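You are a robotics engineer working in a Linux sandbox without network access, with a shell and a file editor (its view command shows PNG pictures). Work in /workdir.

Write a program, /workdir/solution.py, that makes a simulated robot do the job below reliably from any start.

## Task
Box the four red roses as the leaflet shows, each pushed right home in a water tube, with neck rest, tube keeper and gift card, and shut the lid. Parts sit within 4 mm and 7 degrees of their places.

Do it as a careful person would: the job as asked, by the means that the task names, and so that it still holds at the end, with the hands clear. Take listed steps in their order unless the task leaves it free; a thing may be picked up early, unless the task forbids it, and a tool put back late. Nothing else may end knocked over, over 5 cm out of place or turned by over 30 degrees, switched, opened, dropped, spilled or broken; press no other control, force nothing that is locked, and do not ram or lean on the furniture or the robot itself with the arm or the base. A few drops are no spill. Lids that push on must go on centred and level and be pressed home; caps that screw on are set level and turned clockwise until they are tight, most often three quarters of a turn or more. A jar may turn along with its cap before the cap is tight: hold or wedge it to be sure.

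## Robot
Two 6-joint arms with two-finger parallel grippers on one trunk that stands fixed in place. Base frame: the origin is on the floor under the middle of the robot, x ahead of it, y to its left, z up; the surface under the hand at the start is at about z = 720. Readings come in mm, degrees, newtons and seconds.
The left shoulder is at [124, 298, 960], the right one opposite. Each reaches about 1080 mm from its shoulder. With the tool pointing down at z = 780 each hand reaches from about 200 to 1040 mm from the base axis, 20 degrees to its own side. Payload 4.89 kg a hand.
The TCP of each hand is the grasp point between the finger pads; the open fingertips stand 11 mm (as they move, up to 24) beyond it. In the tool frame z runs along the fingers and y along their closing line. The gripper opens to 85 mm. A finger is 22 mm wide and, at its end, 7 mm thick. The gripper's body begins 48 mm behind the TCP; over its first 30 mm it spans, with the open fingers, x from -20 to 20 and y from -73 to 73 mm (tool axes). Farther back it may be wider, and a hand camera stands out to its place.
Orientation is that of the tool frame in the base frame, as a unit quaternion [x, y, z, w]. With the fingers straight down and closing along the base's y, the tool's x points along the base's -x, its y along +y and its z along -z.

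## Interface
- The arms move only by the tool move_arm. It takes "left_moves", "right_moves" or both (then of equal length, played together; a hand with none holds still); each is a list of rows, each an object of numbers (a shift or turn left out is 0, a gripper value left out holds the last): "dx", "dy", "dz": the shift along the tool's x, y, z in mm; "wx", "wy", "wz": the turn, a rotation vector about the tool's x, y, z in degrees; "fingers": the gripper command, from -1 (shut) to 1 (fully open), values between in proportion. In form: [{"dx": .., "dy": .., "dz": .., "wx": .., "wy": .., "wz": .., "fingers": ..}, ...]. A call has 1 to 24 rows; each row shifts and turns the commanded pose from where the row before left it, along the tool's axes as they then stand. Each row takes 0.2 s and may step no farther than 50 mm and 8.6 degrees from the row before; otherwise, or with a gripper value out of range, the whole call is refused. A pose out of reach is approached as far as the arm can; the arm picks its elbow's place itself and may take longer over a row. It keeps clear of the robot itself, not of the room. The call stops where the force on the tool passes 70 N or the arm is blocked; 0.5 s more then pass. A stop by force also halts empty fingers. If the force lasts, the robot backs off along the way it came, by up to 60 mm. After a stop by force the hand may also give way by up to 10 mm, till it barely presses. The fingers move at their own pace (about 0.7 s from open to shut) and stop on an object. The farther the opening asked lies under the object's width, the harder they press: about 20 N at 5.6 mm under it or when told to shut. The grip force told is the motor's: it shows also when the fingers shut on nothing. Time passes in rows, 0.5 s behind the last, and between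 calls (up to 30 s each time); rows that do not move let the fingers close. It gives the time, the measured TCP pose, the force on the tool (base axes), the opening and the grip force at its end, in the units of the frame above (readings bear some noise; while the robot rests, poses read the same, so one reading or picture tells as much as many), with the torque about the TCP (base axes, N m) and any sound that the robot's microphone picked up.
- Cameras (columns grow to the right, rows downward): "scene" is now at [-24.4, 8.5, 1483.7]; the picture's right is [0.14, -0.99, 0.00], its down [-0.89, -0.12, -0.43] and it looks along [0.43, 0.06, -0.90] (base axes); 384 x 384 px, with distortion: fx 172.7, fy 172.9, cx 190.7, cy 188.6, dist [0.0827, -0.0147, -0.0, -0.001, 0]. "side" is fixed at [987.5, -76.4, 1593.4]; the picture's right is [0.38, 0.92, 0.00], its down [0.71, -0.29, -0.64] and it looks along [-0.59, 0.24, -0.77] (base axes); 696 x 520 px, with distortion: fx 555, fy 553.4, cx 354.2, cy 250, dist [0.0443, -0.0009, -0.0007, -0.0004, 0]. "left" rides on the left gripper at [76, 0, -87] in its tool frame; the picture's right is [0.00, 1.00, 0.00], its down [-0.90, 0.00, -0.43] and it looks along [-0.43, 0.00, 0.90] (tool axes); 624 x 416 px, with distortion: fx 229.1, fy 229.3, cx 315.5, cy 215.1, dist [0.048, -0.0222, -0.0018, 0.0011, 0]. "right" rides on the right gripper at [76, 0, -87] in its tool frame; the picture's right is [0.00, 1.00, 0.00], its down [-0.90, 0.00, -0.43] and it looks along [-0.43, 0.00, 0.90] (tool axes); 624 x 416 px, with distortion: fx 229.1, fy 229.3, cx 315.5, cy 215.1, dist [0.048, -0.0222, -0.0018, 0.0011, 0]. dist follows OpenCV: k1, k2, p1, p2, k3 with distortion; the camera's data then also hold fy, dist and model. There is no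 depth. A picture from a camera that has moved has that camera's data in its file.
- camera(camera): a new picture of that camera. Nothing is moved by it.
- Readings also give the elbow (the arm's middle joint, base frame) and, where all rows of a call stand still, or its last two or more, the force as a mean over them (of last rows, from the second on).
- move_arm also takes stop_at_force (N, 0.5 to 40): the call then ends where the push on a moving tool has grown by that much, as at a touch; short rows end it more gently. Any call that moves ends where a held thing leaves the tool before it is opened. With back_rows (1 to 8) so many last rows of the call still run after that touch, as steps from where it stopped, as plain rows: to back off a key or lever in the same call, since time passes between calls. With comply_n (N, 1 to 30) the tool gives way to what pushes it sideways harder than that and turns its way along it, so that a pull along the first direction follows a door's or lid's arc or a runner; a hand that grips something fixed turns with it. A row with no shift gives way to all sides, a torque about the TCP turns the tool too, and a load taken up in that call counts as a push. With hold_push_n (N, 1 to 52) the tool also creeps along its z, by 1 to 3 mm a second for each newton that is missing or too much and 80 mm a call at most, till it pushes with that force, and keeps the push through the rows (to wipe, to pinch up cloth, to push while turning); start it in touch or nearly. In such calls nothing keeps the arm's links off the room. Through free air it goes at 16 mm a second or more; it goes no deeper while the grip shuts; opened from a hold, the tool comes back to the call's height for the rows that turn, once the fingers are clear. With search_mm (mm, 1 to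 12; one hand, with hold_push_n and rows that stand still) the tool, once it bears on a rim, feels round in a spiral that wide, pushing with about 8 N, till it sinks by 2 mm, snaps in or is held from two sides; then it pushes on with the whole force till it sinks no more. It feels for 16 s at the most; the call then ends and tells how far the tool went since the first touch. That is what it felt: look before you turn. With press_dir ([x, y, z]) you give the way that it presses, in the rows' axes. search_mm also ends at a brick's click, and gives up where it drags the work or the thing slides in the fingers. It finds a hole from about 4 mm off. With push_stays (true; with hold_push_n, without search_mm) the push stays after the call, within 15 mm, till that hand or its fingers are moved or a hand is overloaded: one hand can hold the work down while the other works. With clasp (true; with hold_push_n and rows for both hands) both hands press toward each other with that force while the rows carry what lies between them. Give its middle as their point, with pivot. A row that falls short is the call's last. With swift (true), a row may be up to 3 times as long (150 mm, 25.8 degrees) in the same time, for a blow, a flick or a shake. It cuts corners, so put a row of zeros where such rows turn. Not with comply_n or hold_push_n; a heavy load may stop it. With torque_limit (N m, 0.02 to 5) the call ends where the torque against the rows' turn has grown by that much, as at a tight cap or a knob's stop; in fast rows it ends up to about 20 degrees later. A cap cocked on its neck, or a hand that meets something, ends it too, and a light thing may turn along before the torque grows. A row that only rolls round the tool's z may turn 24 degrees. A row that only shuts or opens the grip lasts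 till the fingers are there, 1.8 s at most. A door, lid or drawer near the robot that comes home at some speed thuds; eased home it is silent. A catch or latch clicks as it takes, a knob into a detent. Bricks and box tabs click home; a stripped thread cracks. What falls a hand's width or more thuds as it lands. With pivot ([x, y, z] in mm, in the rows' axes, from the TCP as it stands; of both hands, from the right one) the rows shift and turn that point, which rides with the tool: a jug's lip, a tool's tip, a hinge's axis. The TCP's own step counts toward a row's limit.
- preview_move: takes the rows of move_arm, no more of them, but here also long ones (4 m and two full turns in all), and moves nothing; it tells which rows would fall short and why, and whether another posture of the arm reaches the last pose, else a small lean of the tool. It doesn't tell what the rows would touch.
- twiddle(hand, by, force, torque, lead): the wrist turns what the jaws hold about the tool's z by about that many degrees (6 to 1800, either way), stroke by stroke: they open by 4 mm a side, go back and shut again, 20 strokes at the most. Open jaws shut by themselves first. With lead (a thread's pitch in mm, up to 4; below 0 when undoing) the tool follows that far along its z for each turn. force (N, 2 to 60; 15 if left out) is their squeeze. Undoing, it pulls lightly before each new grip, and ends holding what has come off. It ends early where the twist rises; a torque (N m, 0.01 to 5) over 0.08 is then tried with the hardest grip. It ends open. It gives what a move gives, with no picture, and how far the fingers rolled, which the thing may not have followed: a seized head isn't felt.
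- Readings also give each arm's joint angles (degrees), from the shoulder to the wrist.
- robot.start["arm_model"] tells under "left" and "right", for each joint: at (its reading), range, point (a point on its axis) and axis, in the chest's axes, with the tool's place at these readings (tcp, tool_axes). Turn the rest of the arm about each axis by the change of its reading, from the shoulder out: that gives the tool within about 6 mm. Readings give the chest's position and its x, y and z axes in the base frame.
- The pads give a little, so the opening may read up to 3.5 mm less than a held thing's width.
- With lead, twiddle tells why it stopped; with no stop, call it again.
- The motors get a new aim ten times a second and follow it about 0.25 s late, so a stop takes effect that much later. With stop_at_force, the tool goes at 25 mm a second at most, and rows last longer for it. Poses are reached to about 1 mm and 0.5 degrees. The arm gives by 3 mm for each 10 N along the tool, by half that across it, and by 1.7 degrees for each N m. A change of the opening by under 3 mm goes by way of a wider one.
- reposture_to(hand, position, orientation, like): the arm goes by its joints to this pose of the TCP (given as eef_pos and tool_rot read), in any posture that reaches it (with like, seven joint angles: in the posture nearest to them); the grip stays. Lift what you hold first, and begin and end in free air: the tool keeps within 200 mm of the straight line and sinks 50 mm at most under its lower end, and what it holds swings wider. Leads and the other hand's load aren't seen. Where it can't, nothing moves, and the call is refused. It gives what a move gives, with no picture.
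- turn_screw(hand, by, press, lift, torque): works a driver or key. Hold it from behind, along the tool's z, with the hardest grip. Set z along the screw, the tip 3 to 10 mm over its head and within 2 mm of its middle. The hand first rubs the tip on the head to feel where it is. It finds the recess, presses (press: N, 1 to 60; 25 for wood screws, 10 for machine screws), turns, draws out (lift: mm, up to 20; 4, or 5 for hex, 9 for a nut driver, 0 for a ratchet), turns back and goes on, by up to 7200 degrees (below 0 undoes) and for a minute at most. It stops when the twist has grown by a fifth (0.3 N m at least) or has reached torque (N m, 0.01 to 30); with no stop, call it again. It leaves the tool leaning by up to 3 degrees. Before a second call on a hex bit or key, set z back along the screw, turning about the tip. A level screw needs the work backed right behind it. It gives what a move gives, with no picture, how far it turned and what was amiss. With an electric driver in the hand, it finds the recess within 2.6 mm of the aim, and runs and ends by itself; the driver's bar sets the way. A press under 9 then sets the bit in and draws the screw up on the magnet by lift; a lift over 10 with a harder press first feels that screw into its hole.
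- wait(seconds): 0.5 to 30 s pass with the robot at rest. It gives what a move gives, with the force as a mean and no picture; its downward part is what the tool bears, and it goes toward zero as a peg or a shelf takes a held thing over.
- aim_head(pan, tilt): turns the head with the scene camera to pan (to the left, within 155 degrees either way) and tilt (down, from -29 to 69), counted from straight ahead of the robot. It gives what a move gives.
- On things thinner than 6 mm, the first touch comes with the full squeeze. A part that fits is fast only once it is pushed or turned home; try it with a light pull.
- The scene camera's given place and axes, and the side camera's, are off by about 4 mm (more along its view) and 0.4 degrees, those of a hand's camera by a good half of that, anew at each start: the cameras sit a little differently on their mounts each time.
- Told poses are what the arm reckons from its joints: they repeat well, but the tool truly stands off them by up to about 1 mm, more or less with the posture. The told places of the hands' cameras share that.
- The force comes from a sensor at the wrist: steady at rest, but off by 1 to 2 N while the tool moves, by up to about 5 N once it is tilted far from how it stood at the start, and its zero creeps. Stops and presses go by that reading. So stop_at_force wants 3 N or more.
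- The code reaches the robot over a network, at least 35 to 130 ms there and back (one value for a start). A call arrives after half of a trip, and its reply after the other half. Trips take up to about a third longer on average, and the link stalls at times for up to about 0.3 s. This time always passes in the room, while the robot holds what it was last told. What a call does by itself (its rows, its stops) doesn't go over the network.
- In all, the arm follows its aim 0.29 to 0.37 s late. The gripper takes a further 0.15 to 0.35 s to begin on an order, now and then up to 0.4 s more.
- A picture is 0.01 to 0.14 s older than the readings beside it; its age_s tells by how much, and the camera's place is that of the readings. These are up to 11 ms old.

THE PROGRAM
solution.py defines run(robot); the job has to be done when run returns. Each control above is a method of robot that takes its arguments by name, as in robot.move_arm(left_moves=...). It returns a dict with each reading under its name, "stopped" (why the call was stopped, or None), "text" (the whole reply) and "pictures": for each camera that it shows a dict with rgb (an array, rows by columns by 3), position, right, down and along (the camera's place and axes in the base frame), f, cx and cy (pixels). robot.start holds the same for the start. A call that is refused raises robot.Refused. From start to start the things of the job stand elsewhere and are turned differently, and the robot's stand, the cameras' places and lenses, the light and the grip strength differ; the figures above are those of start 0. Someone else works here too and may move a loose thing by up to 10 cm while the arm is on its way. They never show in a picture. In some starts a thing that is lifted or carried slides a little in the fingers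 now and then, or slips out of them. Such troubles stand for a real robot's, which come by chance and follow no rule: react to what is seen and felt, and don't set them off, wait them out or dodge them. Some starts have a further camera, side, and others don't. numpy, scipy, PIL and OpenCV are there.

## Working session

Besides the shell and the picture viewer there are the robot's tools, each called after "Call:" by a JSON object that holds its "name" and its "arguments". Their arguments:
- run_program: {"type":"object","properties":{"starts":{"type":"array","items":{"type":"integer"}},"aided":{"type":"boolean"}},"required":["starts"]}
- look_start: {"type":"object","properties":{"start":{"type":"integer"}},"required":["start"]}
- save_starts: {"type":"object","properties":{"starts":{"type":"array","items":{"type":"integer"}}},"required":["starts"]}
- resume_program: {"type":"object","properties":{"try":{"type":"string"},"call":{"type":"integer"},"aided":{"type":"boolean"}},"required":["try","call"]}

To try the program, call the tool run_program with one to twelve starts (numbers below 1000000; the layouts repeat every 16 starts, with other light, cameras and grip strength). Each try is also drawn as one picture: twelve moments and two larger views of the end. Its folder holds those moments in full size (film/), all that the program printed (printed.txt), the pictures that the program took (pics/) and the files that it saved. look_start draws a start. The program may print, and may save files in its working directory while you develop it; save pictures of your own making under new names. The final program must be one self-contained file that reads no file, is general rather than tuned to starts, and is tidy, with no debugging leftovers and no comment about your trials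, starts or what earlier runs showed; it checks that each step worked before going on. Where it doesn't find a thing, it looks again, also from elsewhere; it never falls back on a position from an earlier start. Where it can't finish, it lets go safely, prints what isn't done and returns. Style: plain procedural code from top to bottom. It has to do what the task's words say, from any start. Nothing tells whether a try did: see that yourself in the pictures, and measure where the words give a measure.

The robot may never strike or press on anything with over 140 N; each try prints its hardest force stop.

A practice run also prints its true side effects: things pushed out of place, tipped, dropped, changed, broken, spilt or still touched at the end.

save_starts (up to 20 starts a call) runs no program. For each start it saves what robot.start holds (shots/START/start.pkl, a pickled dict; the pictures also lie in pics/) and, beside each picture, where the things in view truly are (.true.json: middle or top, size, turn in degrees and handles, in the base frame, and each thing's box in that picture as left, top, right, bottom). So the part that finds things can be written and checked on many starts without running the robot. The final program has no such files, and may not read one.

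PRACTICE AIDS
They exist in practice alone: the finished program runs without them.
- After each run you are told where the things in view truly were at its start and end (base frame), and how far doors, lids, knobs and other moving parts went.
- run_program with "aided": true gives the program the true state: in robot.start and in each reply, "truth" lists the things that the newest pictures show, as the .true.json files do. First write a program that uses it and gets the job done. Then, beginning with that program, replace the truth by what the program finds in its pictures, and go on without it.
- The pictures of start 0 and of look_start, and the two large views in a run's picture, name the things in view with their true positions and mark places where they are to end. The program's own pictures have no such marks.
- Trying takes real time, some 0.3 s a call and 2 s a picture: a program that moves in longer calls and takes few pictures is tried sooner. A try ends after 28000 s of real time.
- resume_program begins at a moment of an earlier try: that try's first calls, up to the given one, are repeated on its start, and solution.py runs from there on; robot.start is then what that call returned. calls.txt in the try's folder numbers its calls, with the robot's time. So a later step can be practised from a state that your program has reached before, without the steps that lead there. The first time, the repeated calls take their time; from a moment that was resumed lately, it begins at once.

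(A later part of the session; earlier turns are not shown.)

Call:
{"name": "run_program", "arguments": {"starts": [0,1,2,3,4,5,6,7,8,9,10,13], "aided": true}}

```text
start 0: the program ran to its end; ended at 770 s after 631 calls; force stops 0; side effects: rb rose on the floor; picture: runs/032_start0/film.png
truly, at the start (base frame, mm): long rose box middle [368.0, 111.0, 752.0], turned -91.0 degrees; neck rest middle [187.0, 182.0, 745.0], turned -99.0 degrees; tube keeper middle [222.0, 177.0, 753.0], turned -99.0 degrees; gift card middle [182.0, 23.0, 753.0], turned -81.0 degrees; water tube middle [264.0, 358.0, 766.0], turned -83.0 degrees; water tube middle [310.0, 363.0, 766.0], turned -83.0 degrees; water tube middle [356.0, 368.0, 766.0], turned -83.0 degrees; water tube middle [401.0, 373.0, 766.0], turned -83.0 degrees; long red rose middle [332.0, -114.0, 733.0], turned 0.0 degrees; short red rose middle [297.0, -157.0, 734.0], turned 0.0 degrees; long red rose middle [332.0, -200.0, 733.0], turned 0.0 degrees; short red rose middle [297.0, -243.0, 734.0], turned 0.0 degrees; rose box leaflet middle [638.0, 80.0, 853.0], turned -95.0 degrees; rose box lid middle [486.0, 109.0, 863.0], turned to 112.0 degrees (shut 0.0, open 112.0); tube rack middle [333.0, 366.0, 738.0], turned -83.0 degrees
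truly, at the end (base frame, mm): long rose box middle [368.0, 110.0, 752.0], turned -91.0 degrees; neck rest middle [369.0, 98.0, 743.0], turned 179.0 degrees; tube keeper middle [248.0, 177.0, 753.0], turned -99.0 degrees; gift card middle [182.0, 23.0, 753.0], turned -81.0 degrees; water tube middle [423.0, 249.0, 750.0], turned 179.0 degrees; water tube middle [392.0, 248.0, 769.0], turned -180.0 degrees; water tube middle [355.0, 368.0, 766.0], turned -83.0 degrees; water tube middle [401.0, 373.0, 766.0], turned -83.0 degrees; long red rose middle [383.0, 108.0, 759.0], turned 142.0 degrees; short red rose middle [420.0, 143.0, 750.0], turned -1.0 degrees; long red rose middle [450.0, 51.0, 857.0], turned -34.0 degrees; short red rose middle [428.0, -445.0, 14.0], turned -112.0 degrees; card holder middle [185.0, 23.0, 728.0], turned -81.0 degrees; rose box lid middle [486.0, 108.0, 863.0], turned to 112.0 degrees (shut 0.0, open 112.0)
truly, parts that move: rose box lid turns from 0 (shut) to 112 (open) degrees: 112 at the start, 112 to 112 on the way, 112 at the end
152 rose 1: it slipped out of the fingers.
360 rose 2: it slipped out of the fingers.
446 rose 2: it has moved.
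666 rose 3: no such rose is in sight.
692 rose 3: no such rose is in sight.
717 rose 3: no such rose is in sight.
767 rose 3: no such rose is in sight.

start 1: the program ran to its end; ended at 701 s after 519 calls; force stops 1, the hardest at 83 N; side effects: none; picture: runs/032_start1/film.png
truly, at the start (base frame, mm): long rose box middle [374.0, -19.0, 752.0], turned -91.0 degrees; neck rest middle [205.0, 29.0, 745.0], turned -78.0 degrees; tube keeper middle [240.0, 37.0, 753.0], turned -78.0 degrees; gift card middle [225.0, -107.0, 753.0], turned -112.0 degrees; water tube middle [257.0, 213.0, 766.0], turned -85.0 degrees; water tube middle [303.0, 217.0, 766.0], turned -85.0 degrees; water tube middle [349.0, 221.0, 766.0], turned -85.0 degrees; water tube middle [395.0, 225.0, 766.0], turned -85.0 degrees; long red rose middle [332.0, -264.0, 733.0], turned 0.0 degrees; short red rose middle [297.0, -307.0, 734.0], turned 0.0 degrees; long red rose middle [332.0, -350.0, 733.0], turned 0.0 degrees; short red rose middle [297.0, -393.0, 734.0], turned 0.0 degrees; rose box lid middle [491.0, -21.0, 863.0], turned to 112.0 degrees (shut 0.0, open 112.0); rose box leaflet middle [627.0, -139.0, 853.0], turned -88.0 degrees; tube rack middle [326.0, 219.0, 738.0], turned -85.0 degrees; satin reel middle [818.0, 115.0, 733.0], turned -180.0 degrees
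truly, at the end (base frame, mm): long rose box middle [374.0, -19.0, 752.0], turned -91.0 degrees; neck rest middle [373.0, -32.0, 743.0], turned 179.0 degrees; tube keeper middle [246.0, 37.0, 753.0], turned -77.0 degrees; gift card middle [225.0, -107.0, 753.0], turned -112.0 degrees; water tube middle [426.0, 118.0, 750.0], turned 179.0 degrees; water tube middle [358.0, 120.0, 752.0], turned 8.0 degrees; water tube middle [348.0, 220.0, 766.0], turned -85.0 degrees; water tube middle [394.0, 225.0, 766.0], turned -85.0 degrees; long red rose middle [355.0, -21.0, 750.0], turned -1.0 degrees; short red rose middle [297.0, -307.0, 734.0], turned 0.0 degrees; long red rose middle [457.0, 20.0, 857.0], turned 4.0 degrees; short red rose middle [424.0, 12.0, 750.0], turned -1.0 degrees; card holder middle [229.0, -108.0, 728.0], turned -112.0 degrees; rose box lid middle [491.0, -21.0, 863.0], turned to 112.0 degrees (shut 0.0, open 112.0); slotted block middle [228.0, 34.0, 729.0], turned -77.0 degrees
truly, parts that move: rose box lid turns from 0 (shut) to 112 (open) degrees: 112 at the start, 112 to 112 on the way, 112 at the end
156 rose 1: it slipped out of the fingers.
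360 rose 2: it slipped out of the fingers.
504 rose 2: the arm could not get there.
635 rose 2: the arm could not get there.
637 The right hand could not be cleared: the arm could not get there.
698 rose 2: no such rose is in sight.

start 2: the program ran to its end; ended at 923 s after 629 calls; force stops 0; side effects: none; picture: runs/032_start2/film.png
truly, at the start (base frame, mm): long rose box middle [528.0, 11.0, 752.0], turned -88.0 degrees; neck rest middle [324.0, 166.0, 745.0], turned -101.0 degrees; tube keeper middle [359.0, 159.0, 753.0], turned -101.0 degrees; gift card middle [318.0, -49.0, 753.0], turned -96.0 degrees; water tube middle [443.0, 270.0, 766.0], turned -98.0 degrees; water tube middle [488.0, 264.0, 766.0], turned -98.0 degrees; water tube middle [534.0, 257.0, 766.0], turned -98.0 degrees; water tube middle [580.0, 251.0, 766.0], turned -98.0 degrees; long red rose middle [482.0, -214.0, 733.0], turned 0.0 degrees; short red rose middle [447.0, -257.0, 734.0], turned 0.0 degrees; long red rose middle [482.0, -300.0, 733.0], turned 0.0 degrees; short red rose middle [446.0, -343.0, 734.0], turned 0.0 degrees; tube rack middle [511.0, 260.0, 738.0], turned -98.0 degrees; rose box lid middle [646.0, 15.0, 863.0], turned to 112.0 degrees (shut 0.0, open 112.0); rose box leaflet middle [793.0, -121.0, 853.0], turned -92.0 degrees; slotted block middle [341.0, 163.0, 729.0], turned -101.0 degrees
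truly, at the end (base frame, mm): long rose box middle [528.0, 12.0, 752.0], turned -88.0 degrees; neck rest middle [529.0, -1.0, 743.0], turned -178.0 degrees; tube keeper middle [359.0, 159.0, 753.0], turned -101.0 degrees; gift card middle [318.0, -50.0, 753.0], turned -96.0 degrees; water tube middle [575.0, 150.0, 750.0], turned -178.0 degrees; water tube middle [539.0, 151.0, 753.0], turned -177.0 degrees; water tube middle [507.0, 150.0, 750.0], turned -178.0 degrees; water tube middle [473.0, 147.0, 752.0], turned -177.0 degrees; long red rose middle [477.0, 7.0, 750.0], turned 179.0 degrees; short red rose middle [510.0, 44.0, 750.0], turned 16.0 degrees; long red rose middle [545.0, 10.0, 750.0], turned 15.0 degrees; short red rose middle [579.0, 44.0, 750.0], turned -178.0 degrees; rose box lid middle [645.0, 16.0, 863.0], turned to 112.0 degrees (shut 0.0, open 112.0); slotted block middle [341.0, 163.0, 729.0], turned -101.0 degrees; card holder middle [321.0, -50.0, 728.0], turned -96.0 degrees; tube rack middle [512.0, 261.0, 738.0], turned -98.0 degrees
truly, parts that move: rose box lid turns from 0 (shut) to 112 (open) degrees: 112 at the start, 112 to 112 on the way, 112 at the end
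135 rose 1: it slipped out of the fingers.
347 rose 2: it slipped out of the fingers.
533 rose 3: it slipped out of the fingers.
760 rose 4: it slipped out of the fingers.

start 3: the program ran to its end; ended at 781 s after 548 calls; force stops 0; side effects: rb rose on the floor; picture: runs/032_start3/film.png
truly, at the start (base frame, mm): long rose box middle [394.0, 71.0, 752.0], turned -89.0 degrees; neck rest middle [220.0, 155.0, 745.0], turned -81.0 degrees; tube keeper middle [256.0, 161.0, 753.0], turned -81.0 degrees; gift card middle [258.0, -34.0, 753.0], turned -102.0 degrees; water tube middle [349.0, 307.0, 766.0], turned -85.0 degrees; water tube middle [395.0, 312.0, 766.0], turned -85.0 degrees; water tube middle [441.0, 316.0, 766.0], turned -85.0 degrees; water tube middle [486.0, 320.0, 766.0], turned -85.0 degrees; long red rose middle [382.0, -164.0, 733.0], turned 0.0 degrees; short red rose middle [347.0, -207.0, 734.0], turned 0.0 degrees; long red rose middle [382.0, -250.0, 733.0], turned 0.0 degrees; short red rose middle [347.0, -293.0, 734.0], turned 0.0 degrees; rose box lid middle [512.0, 72.0, 863.0], turned to 112.0 degrees (shut 0.0, open 112.0); rose box leaflet middle [715.0, 11.0, 853.0], turned -89.0 degrees; satin reel middle [880.0, 305.0, 733.0], turned 180.0 degrees; satin reel middle [868.0, 215.0, 733.0], turned 180.0 degrees
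truly, at the end (base frame, mm): long rose box middle [395.0, 71.0, 752.0], turned -89.0 degrees; neck rest middle [394.0, 59.0, 743.0], turned -179.0 degrees; tube keeper middle [256.0, 161.0, 753.0], turned -81.0 degrees; gift card middle [195.0, -31.0, 753.0], turned -150.0 degrees; water tube middle [444.0, 209.0, 750.0], turned -179.0 degrees; water tube middle [409.0, 210.0, 754.0], turned -179.0 degrees; water tube middle [441.0, 316.0, 766.0], turned -85.0 degrees; water tube middle [486.0, 320.0, 766.0], turned -85.0 degrees; long red rose middle [382.0, -164.0, 733.0], turned 0.0 degrees; short red rose middle [173.0, -602.0, 14.0], turned -15.0 degrees; long red rose middle [411.0, 69.0, 751.0], turned 91.0 degrees; short red rose middle [446.0, 104.0, 750.0], turned 1.0 degrees; card holder middle [191.0, -34.0, 728.0], turned -151.0 degrees; rose box lid middle [512.0, 73.0, 863.0], turned to 112.0 degrees (shut 0.0, open 112.0)
truly, parts that move: rose box lid turns from 0 (shut) to 112 (open) degrees: 112 at the start, 112 to 112 on the way, 112 at the end
130 rose 1: it slipped out of the fingers.
337 rose 2: it slipped out of the fingers.
529 rose 3: it slipped out of the fingers.
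622 rose 3: it slipped out of the fingers.
714 rose 3: it has moved.
779 rose 3: no such rose is in sight.

start 4: the program ran to its end; ended at 1085 s after 773 calls; force stops 0; side effects: none; picture: runs/032_start4/film.png
truly, at the start (base frame, mm): long rose box middle [516.0, -84.0, 752.0], turned -93.0 degrees; neck rest middle [337.0, 3.0, 745.0], turned -94.0 degrees; tube keeper middle [373.0, 0.0, 753.0], turned -94.0 degrees; gift card middle [326.0, -205.0, 753.0], turned -85.0 degrees; water tube middle [287.0, 156.0, 766.0], turned -85.0 degrees; water tube middle [333.0, 160.0, 766.0], turned -85.0 degrees; water tube middle [379.0, 165.0, 766.0], turned -85.0 degrees; water tube middle [425.0, 169.0, 766.0], turned -85.0 degrees; long red rose middle [432.0, -314.0, 733.0], turned 0.0 degrees; short red rose middle [397.0, -357.0, 734.0], turned 0.0 degrees; long red rose middle [432.0, -400.0, 733.0], turned 0.0 degrees; short red rose middle [397.0, -443.0, 734.0], turned 0.0 degrees; rose box lid middle [634.0, -90.0, 863.0], turned to 112.0 degrees (shut 0.0, open 112.0); rose box leaflet middle [732.0, -185.0, 853.0], turned -90.0 degrees; satin reel middle [918.0, 65.0, 733.0], turned -180.0 degrees; satin reel middle [918.0, -25.0, 733.0], turned -180.0 degrees
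truly, at the end (base frame, mm): long rose box middle [517.0, -84.0, 752.0], turned -93.0 degrees; neck rest middle [517.0, -96.0, 743.0], turned 177.0 degrees; tube keeper middle [373.0, 0.0, 753.0], turned -94.0 degrees; gift card middle [326.0, -205.0, 753.0], turned -85.0 degrees; water tube middle [576.0, 51.0, 750.0], turned 177.0 degrees; water tube middle [542.0, 54.0, 753.0], turned 178.0 degrees; water tube middle [508.0, 55.0, 751.0], turned 177.0 degrees; water tube middle [473.0, 57.0, 752.0], turned 178.0 degrees; long red rose middle [466.0, -84.0, 750.0], turned -2.0 degrees; short red rose middle [503.0, -51.0, 750.0], turned -3.0 degrees; long red rose middle [536.0, -87.0, 750.0], turned -16.0 degrees; short red rose middle [571.0, -55.0, 750.0], turned 177.0 degrees; rose box lid middle [635.0, -90.0, 863.0], turned to 112.0 degrees (shut 0.0, open 112.0); slotted block middle [355.0, 1.0, 729.0], turned -94.0 degrees; card holder middle [330.0, -204.0, 728.0], turned -85.0 degrees; tube rack middle [356.0, 162.0, 738.0], turned -85.0 degrees
truly, parts that move: rose box lid turns from 0 (shut) to 112 (open) degrees: 112 at the start, 112 to 112 on the way, 112 at the end
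126 rose 1: it slipped out of the fingers.
325 rose 2: it slipped out of the fingers.
413 rose 2: it has slid in the fingers.
604 rose 3: it slipped out of the fingers.
826 rose 4: it slipped out of the fingers.
901 rose 4: the fingers met something.

start 5: the program ran to its end; ended at 897 s after 634 calls; force stops 0; side effects: none; picture: runs/032_start5/film.png
truly, at the start (base frame, mm): long rose box middle [401.0, 111.0, 752.0], turned -90.0 degrees; neck rest middle [235.0, 224.0, 745.0], turned -87.0 degrees; tube keeper middle [271.0, 225.0, 753.0], turned -87.0 degrees; gift card middle [241.0, -31.0, 753.0], turned -97.0 degrees; water tube middle [328.0, 352.0, 766.0], turned -88.0 degrees; water tube middle [374.0, 354.0, 766.0], turned -88.0 degrees; water tube middle [420.0, 355.0, 766.0], turned -88.0 degrees; water tube middle [466.0, 357.0, 766.0], turned -88.0 degrees; long red rose middle [382.0, -114.0, 733.0], turned 0.0 degrees; short red rose middle [347.0, -157.0, 734.0], turned 0.0 degrees; long red rose middle [382.0, -200.0, 733.0], turned 0.0 degrees; short red rose middle [347.0, -243.0, 734.0], turned 0.0 degrees; rose box leaflet middle [616.0, 180.0, 853.0], turned -91.0 degrees; rose box lid middle [518.0, 112.0, 863.0], turned to 112.0 degrees (shut 0.0, open 112.0); tube rack middle [397.0, 355.0, 738.0], turned -88.0 degrees; satin reel middle [880.0, 355.0, 733.0], turned 180.0 degrees
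truly, at the end (base frame, mm): long rose box middle [401.0, 111.0, 752.0], turned -90.0 degrees; neck rest middle [401.0, 100.0, 743.0], turned -180.0 degrees; tube keeper middle [271.0, 225.0, 753.0], turned -87.0 degrees; gift card middle [241.0, -31.0, 753.0], turned -97.0 degrees; water tube middle [450.0, 250.0, 750.0], turned -179.0 degrees; water tube middle [418.0, 250.0, 753.0], turned -179.0 degrees; water tube middle [419.0, 355.0, 766.0], turned -88.0 degrees; water tube middle [465.0, 357.0, 766.0], turned -88.0 degrees; long red rose middle [382.0, -114.0, 733.0], turned 0.0 degrees; short red rose middle [457.0, 293.0, 836.0], turned -25.0 degrees; long red rose middle [418.0, 109.0, 750.0], turned 12.0 degrees; short red rose middle [451.0, 144.0, 750.0], turned -179.0 degrees; tube rack middle [397.0, 354.0, 738.0], turned -88.0 degrees; rose box lid middle [518.0, 112.0, 863.0], turned to 112.0 degrees (shut 0.0, open 112.0); slotted block middle [253.0, 224.0, 729.0], turned -87.0 degrees; rose box leaflet middle [616.0, 180.0, 853.0], turned -91.0 degrees
truly, parts that move: rose box lid turns from 0 (shut) to 112 (open) degrees: 112 at the start, 112 to 112 on the way, 112 at the end
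129 rose 1: it slipped out of the fingers.
280 rose 1: the box has moved.
469 rose 2: it slipped out of the fingers.
657 rose 3: it slipped out of the fingers.
739 rose 3: it is out of reach.
827 rose 3: it has moved.
894 rose 3: it is out of reach.

start 6: the program ran to its end; ended at 685 s after 536 calls; force stops 0; side effects: rb rose on the floor; picture: runs/032_start6/film.png
truly, at the start (base frame, mm): long rose box middle [413.0, 109.0, 752.0], turned -91.0 degrees; neck rest middle [183.0, 238.0, 745.0], turned -91.0 degrees; tube keeper middle [219.0, 237.0, 753.0], turned -91.0 degrees; gift card middle [266.0, 88.0, 753.0], turned -98.0 degrees; water tube middle [291.0, 348.0, 766.0], turned -87.0 degrees; water tube middle [337.0, 350.0, 766.0], turned -87.0 degrees; water tube middle [383.0, 353.0, 766.0], turned -87.0 degrees; water tube middle [429.0, 356.0, 766.0], turned -87.0 degrees; long red rose middle [332.0, -114.0, 733.0], turned 0.0 degrees; short red rose middle [297.0, -157.0, 734.0], turned 0.0 degrees; long red rose middle [332.0, -200.0, 733.0], turned 0.0 degrees; short red rose middle [297.0, -243.0, 734.0], turned 0.0 degrees; tube rack middle [360.0, 352.0, 738.0], turned -87.0 degrees; rose box lid middle [530.0, 107.0, 863.0], turned to 112.0 degrees (shut 0.0, open 112.0); rose box leaflet middle [659.0, -21.0, 853.0], turned -87.0 degrees; slotted block middle [201.0, 237.0, 729.0], turned -91.0 degrees
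truly, at the end (base frame, mm): long rose box middle [412.0, 110.0, 752.0], turned -91.0 degrees; neck rest middle [411.0, 98.0, 743.0], turned 179.0 degrees; tube keeper middle [248.0, 237.0, 753.0], turned -91.0 degrees; gift card middle [266.0, 88.0, 753.0], turned -98.0 degrees; water tube middle [465.0, 249.0, 750.0], turned 179.0 degrees; water tube middle [432.0, 248.0, 754.0], turned 179.0 degrees; water tube middle [383.0, 353.0, 766.0], turned -87.0 degrees; water tube middle [428.0, 356.0, 766.0], turned -87.0 degrees; long red rose middle [332.0, -114.0, 733.0], turned 0.0 degrees; short red rose middle [463.0, 143.0, 750.0], turned -1.0 degrees; long red rose middle [428.0, 108.0, 751.0], turned 0.0 degrees; short red rose middle [215.0, -357.0, 14.0], turned 112.0 degrees; card holder middle [269.0, 87.0, 728.0], turned -98.0 degrees; rose box lid middle [529.0, 107.0, 863.0], turned to 112.0 degrees (shut 0.0, open 112.0)
truly, parts that move: rose box lid turns from 0 (shut) to 112 (open) degrees: 112 at the start, 112 to 112 on the way, 112 at the end
162 rose 1: it slipped out of the fingers.
374 rose 2: it slipped out of the fingers.
578 rose 3: no such rose is in sight.
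605 rose 3: no such rose is in sight.
631 rose 3: no such rose is in sight.
682 rose 3: no such rose is in sight.

start 7: the program ran to its end; ended at 892 s after 674 calls; force stops 0; side effects: rb rose on the floor; picture: runs/032_start7/film.png
truly, at the start (base frame, mm): long rose box middle [461.0, 58.0, 752.0], turned -90.0 degrees; neck rest middle [273.0, 115.0, 745.0], turned -95.0 degrees; tube keeper middle [308.0, 112.0, 753.0], turned -95.0 degrees; gift card middle [303.0, -31.0, 753.0], turned -105.0 degrees; water tube middle [361.0, 304.0, 766.0], turned -85.0 degrees; water tube middle [407.0, 307.0, 766.0], turned -85.0 degrees; water tube middle [453.0, 311.0, 766.0], turned -85.0 degrees; water tube middle [499.0, 314.0, 766.0], turned -85.0 degrees; long red rose middle [382.0, -164.0, 733.0], turned 0.0 degrees; short red rose middle [347.0, -207.0, 734.0], turned 0.0 degrees; long red rose middle [382.0, -250.0, 733.0], turned 0.0 degrees; short red rose middle [347.0, -293.0, 734.0], turned 0.0 degrees; satin reel middle [880.0, 305.0, 733.0], turned 180.0 degrees; rose box lid middle [578.0, 59.0, 863.0], turned to 112.0 degrees (shut 0.0, open 112.0); satin reel middle [868.0, 215.0, 733.0], turned 180.0 degrees; rose box leaflet middle [706.0, 70.0, 853.0], turned -86.0 degrees
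truly, at the end (base frame, mm): long rose box middle [461.0, 58.0, 752.0], turned -90.0 degrees; neck rest middle [461.0, 46.0, 743.0], turned -180.0 degrees; tube keeper middle [308.0, 112.0, 753.0], turned -95.0 degrees; gift card middle [303.0, -31.0, 753.0], turned -105.0 degrees; water tube middle [512.0, 198.0, 750.0], turned -180.0 degrees; water tube middle [479.0, 198.0, 754.0], turned -180.0 degrees; water tube middle [444.0, 198.0, 750.0], turned 180.0 degrees; water tube middle [497.0, 319.0, 766.0], turned -85.0 degrees; long red rose middle [478.0, 57.0, 751.0], turned 90.0 degrees; short red rose middle [444.0, 92.0, 750.0], turned 0.0 degrees; long red rose middle [396.0, -721.0, 13.0], turned -164.0 degrees; short red rose middle [513.0, 92.0, 750.0], turned 0.0 degrees; card holder middle [307.0, -32.0, 728.0], turned -105.0 degrees; rose box lid middle [578.0, 59.0, 863.0], turned to 112.0 degrees (shut 0.0, open 112.0); slotted block middle [290.0, 114.0, 729.0], turned -95.0 degrees
truly, parts that move: rose box lid turns from 0 (shut) to 112 (open) degrees: 112 at the start, 112 to 112 on the way, 112 at the end
130 rose 1: it slipped out of the fingers.
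341 rose 2: it slipped out of the fingers.
574 rose 3: it slipped out of the fingers.
786 rose 4: no such rose is in sight.
812 rose 4: no such rose is in sight.
838 rose 4: no such rose is in sight.
890 rose 4: no such rose is in sight.

start 8: the program ran to its end; ended at 609 s after 416 calls; force stops 0; side effects: none; picture: runs/032_start8/film.png
truly, at the start (base frame, mm): long rose box middle [486.0, 22.0, 752.0], turned -91.0 degrees; neck rest middle [309.0, 150.0, 745.0], turned -76.0 degrees; tube keeper middle [343.0, 159.0, 753.0], turned -76.0 degrees; gift card middle [287.0, -98.0, 753.0], turned -96.0 degrees; water tube middle [394.0, 264.0, 758.0], turned -133.0 degrees; water tube middle [479.0, 269.0, 766.0], turned -84.0 degrees; water tube middle [525.0, 274.0, 766.0], turned -84.0 degrees; water tube middle [570.0, 278.0, 766.0], turned -84.0 degrees; long red rose middle [432.0, -214.0, 733.0], turned 0.0 degrees; short red rose middle [397.0, -257.0, 734.0], turned 0.0 degrees; long red rose middle [432.0, -300.0, 733.0], turned 0.0 degrees; short red rose middle [396.0, -343.0, 734.0], turned 0.0 degrees; rose box lid middle [603.0, 19.0, 863.0], turned to 112.0 degrees (shut 0.0, open 112.0); tube rack middle [502.0, 271.0, 738.0], turned -84.0 degrees; rose box leaflet middle [735.0, 25.0, 853.0], turned -88.0 degrees; slotted block middle [326.0, 154.0, 729.0], turned -76.0 degrees
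truly, at the end (base frame, mm): long rose box middle [485.0, 22.0, 752.0], turned -91.0 degrees; neck rest middle [485.0, 10.0, 743.0], turned 179.0 degrees; tube keeper middle [343.0, 159.0, 753.0], turned -76.0 degrees; gift card middle [281.0, -98.0, 753.0], turned -105.0 degrees; water tube middle [540.0, 159.0, 750.0], turned 179.0 degrees; water tube middle [479.0, 269.0, 766.0], turned -84.0 degrees; water tube middle [525.0, 274.0, 766.0], turned -84.0 degrees; water tube middle [570.0, 278.0, 766.0], turned -84.0 degrees; long red rose middle [430.0, -215.0, 733.0], turned 0.0 degrees; short red rose middle [397.0, -257.0, 734.0], turned 0.0 degrees; long red rose middle [538.0, -337.0, 735.0], turned -97.0 degrees; short red rose middle [538.0, 53.0, 750.0], turned -1.0 degrees; card holder middle [285.0, -99.0, 728.0], turned -105.0 degrees; rose box lid middle [603.0, 19.0, 863.0], turned to 112.0 degrees (shut 0.0, open 112.0); slotted block middle [326.0, 154.0, 729.0], turned -76.0 degrees; rose box leaflet middle [735.0, 25.0, 853.0], turned -88.0 degrees
truly, parts that move: rose box lid turns from 0 (shut) to 112 (open) degrees: 112 at the start, 112 to 112 on the way, 112 at the end
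131 rose 1: it slipped out of the fingers.
311 rose 2: it slipped out of the fingers.
374 rose 2: the fingers met something.
481 rose 2: it has moved.
587 rose 2: it has slid in the fingers.

start 9: the program ran to its end; ended at 631 s after 459 calls; force stops 0; side effects: none; picture: runs/032_start9/film.png
truly, at the start (base frame, mm): long rose box middle [446.0, 21.0, 752.0], turned -94.0 degrees; neck rest middle [252.0, 192.0, 745.0], turned -91.0 degrees; tube keeper middle [288.0, 192.0, 753.0], turned -91.0 degrees; gift card middle [246.0, -77.0, 753.0], turned -108.0 degrees; water tube middle [351.0, 257.0, 766.0], turned -85.0 degrees; water tube middle [397.0, 261.0, 766.0], turned -85.0 degrees; water tube middle [443.0, 265.0, 766.0], turned -85.0 degrees; water tube middle [528.0, 250.0, 758.0], turned -158.0 degrees; long red rose middle [382.0, -214.0, 733.0], turned 0.0 degrees; short red rose middle [347.0, -257.0, 734.0], turned 0.0 degrees; long red rose middle [382.0, -300.0, 733.0], turned 0.0 degrees; short red rose middle [346.0, -343.0, 734.0], turned 0.0 degrees; rose box lid middle [563.0, 12.0, 863.0], turned to 112.0 degrees (shut 0.0, open 112.0); tube rack middle [420.0, 263.0, 738.0], turned -85.0 degrees; rose box leaflet middle [697.0, -58.0, 853.0], turned -87.0 degrees; slotted block middle [270.0, 192.0, 729.0], turned -91.0 degrees
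truly, at the end (base frame, mm): long rose box middle [445.0, 21.0, 752.0], turned -95.0 degrees; neck rest middle [444.0, 10.0, 743.0], turned 176.0 degrees; tube keeper middle [288.0, 192.0, 753.0], turned -91.0 degrees; gift card middle [246.0, -77.0, 753.0], turned -108.0 degrees; water tube middle [506.0, 158.0, 750.0], turned 176.0 degrees; water tube middle [466.0, 164.0, 830.0], turned -174.0 degrees; water tube middle [444.0, 265.0, 766.0], turned -85.0 degrees; water tube middle [528.0, 250.0, 758.0], turned -158.0 degrees; long red rose middle [462.0, 29.0, 790.0], turned 89.0 degrees; short red rose middle [499.0, 53.0, 750.0], turned -4.0 degrees; long red rose middle [490.0, 192.0, 849.0], turned 65.0 degrees; short red rose middle [362.0, -296.0, 734.0], turned -178.0 degrees; rose box lid middle [562.0, 12.0, 863.0], turned to 112.0 degrees (shut 0.0, open 112.0); tube rack middle [421.0, 263.0, 738.0], turned -85.0 degrees; slotted block middle [270.0, 192.0, 729.0], turned -91.0 degrees; rose box leaflet middle [697.0, -58.0, 853.0], turned -87.0 degrees
truly, parts that move: rose box lid turns from 0 (shut) to 112 (open) degrees: 112 at the start, 112 to 112 on the way, 112 at the end
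124 rose 1: it slipped out of the fingers.
199 rose 1: the fingers met something.
365 rose 2: it slipped out of the fingers.
466 rose 2: it is out of reach.
593 rose 2: the arm could not get there.
595 The right hand could not be cleared: the arm could not get there.
629 rose 2: the arm could not get there.
630 The right hand could not be cleared: the arm could not get there.

start 10: the program ran to its end; ended at 331 s after 228 calls; force stops 0; side effects: none; picture: runs/032_start10/film.png
truly, at the start (base frame, mm): long rose box middle [571.0, 23.0, 752.0], turned -92.0 degrees; neck rest middle [394.0, 115.0, 745.0], turned -84.0 degrees; tube keeper middle [429.0, 119.0, 753.0], turned -84.0 degrees; gift card middle [314.0, -95.0, 753.0], turned -87.0 degrees; water tube middle [431.0, 257.0, 766.0], turned -83.0 degrees; water tube middle [477.0, 263.0, 766.0], turned -83.0 degrees; water tube middle [522.0, 268.0, 766.0], turned -83.0 degrees; water tube middle [568.0, 274.0, 766.0], turned -83.0 degrees; long red rose middle [482.0, -214.0, 733.0], turned 0.0 degrees; short red rose middle [447.0, -257.0, 734.0], turned 0.0 degrees; long red rose middle [482.0, -300.0, 733.0], turned 0.0 degrees; short red rose middle [446.0, -343.0, 734.0], turned 0.0 degrees; rose box lid middle [688.0, 18.0, 863.0], turned to 112.0 degrees (shut 0.0, open 112.0); tube rack middle [499.0, 266.0, 738.0], turned -83.0 degrees; slotted block middle [411.0, 117.0, 729.0], turned -84.0 degrees; rose box leaflet middle [796.0, 10.0, 853.0], turned -96.0 degrees
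truly, at the end (base frame, mm): long rose box middle [571.0, 23.0, 752.0], turned -92.0 degrees; neck rest middle [572.0, 11.0, 743.0], turned 178.0 degrees; tube keeper middle [429.0, 119.0, 753.0], turned -84.0 degrees; gift card middle [314.0, -95.0, 753.0], turned -87.0 degrees; water tube middle [431.0, 257.0, 766.0], turned -83.0 degrees; water tube middle [477.0, 263.0, 766.0], turned -83.0 degrees; water tube middle [522.0, 268.0, 766.0], turned -83.0 degrees; water tube middle [568.0, 274.0, 766.0], turned -83.0 degrees; long red rose middle [483.0, -223.0, 733.0], turned 2.0 degrees; short red rose middle [443.0, -259.0, 734.0], turned 83.0 degrees; long red rose middle [482.0, -301.0, 733.0], turned 0.0 degrees; short red rose middle [473.0, -238.0, 740.0], turned 116.0 degrees; card holder middle [317.0, -95.0, 728.0], turned -87.0 degrees; rose box lid middle [688.0, 18.0, 863.0], turned to 112.0 degrees (shut 0.0, open 112.0); slotted block middle [411.0, 117.0, 729.0], turned -84.0 degrees; rose box leaflet middle [796.0, 10.0, 853.0], turned -96.0 degrees
truly, parts that move: rose box lid turns from 0 (shut) to 112 (open) degrees: 112 at the start, 112 to 112 on the way, 112 at the end
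124 rose 1: it slipped out of the fingers.
189 rose 1: the fingers did not close on it.
256 rose 1: the fingers did not close on it.
327 rose 1: the fingers met something.

start 13: the program ran to its end; ended at 937 s after 650 calls; force stops 0; side effects: none; picture: runs/032_start13/film.png
truly, at the start (base frame, mm): long rose box middle [421.0, -31.0, 752.0], turned -87.0 degrees; neck rest middle [251.0, 66.0, 745.0], turned -93.0 degrees; tube keeper middle [287.0, 64.0, 753.0], turned -93.0 degrees; gift card middle [246.0, -168.0, 753.0], turned -112.0 degrees; water tube middle [372.0, 229.0, 766.0], turned -95.0 degrees; water tube middle [418.0, 225.0, 766.0], turned -95.0 degrees; water tube middle [464.0, 221.0, 766.0], turned -95.0 degrees; water tube middle [510.0, 217.0, 766.0], turned -95.0 degrees; long red rose middle [332.0, -264.0, 733.0], turned 0.0 degrees; short red rose middle [297.0, -307.0, 734.0], turned 0.0 degrees; long red rose middle [332.0, -350.0, 733.0], turned 0.0 degrees; short red rose middle [297.0, -393.0, 734.0], turned 0.0 degrees; rose box lid middle [538.0, -24.0, 863.0], turned to 112.0 degrees (shut 0.0, open 112.0); tube rack middle [441.0, 223.0, 738.0], turned -95.0 degrees; rose box leaflet middle [652.0, -132.0, 853.0], turned -86.0 degrees; slotted block middle [269.0, 65.0, 729.0], turned -93.0 degrees
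truly, at the end (base frame, mm): long rose box middle [421.0, -31.0, 752.0], turned -87.0 degrees; neck rest middle [420.0, -42.0, 743.0], turned -177.0 degrees; tube keeper middle [287.0, 64.0, 753.0], turned -93.0 degrees; gift card middle [251.0, -170.0, 753.0], turned -111.0 degrees; water tube middle [463.0, 111.0, 750.0], turned -177.0 degrees; water tube middle [430.0, 109.0, 754.0], turned -176.0 degrees; water tube middle [396.0, 107.0, 750.0], turned -177.0 degrees; water tube middle [507.0, 218.0, 766.0], turned -96.0 degrees; long red rose middle [558.0, 134.0, 736.0], turned 70.0 degrees; short red rose middle [401.0, 1.0, 750.0], turned 115.0 degrees; long red rose middle [437.0, -32.0, 750.0], turned 4.0 degrees; short red rose middle [469.0, 5.0, 750.0], turned 3.0 degrees; card holder middle [248.0, -168.0, 728.0], turned -111.0 degrees; rose box lid middle [538.0, -24.0, 863.0], turned to 112.0 degrees (shut 0.0, open 112.0)
truly, parts that move: rose box lid turns from 0 (shut) to 112 (open) degrees: 112 at the start, 112 to 112 on the way, 112 at the end
122 rose 1: it slipped out of the fingers.
331 rose 2: it slipped out of the fingers.
528 rose 3: it slipped out of the fingers.
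710 rose 4: it slipped out of the fingers.
790 rose 4: no such rose is in sight.
872 rose 4: no such rose is in sight.
934 rose 4: no such rose is in sight.
```

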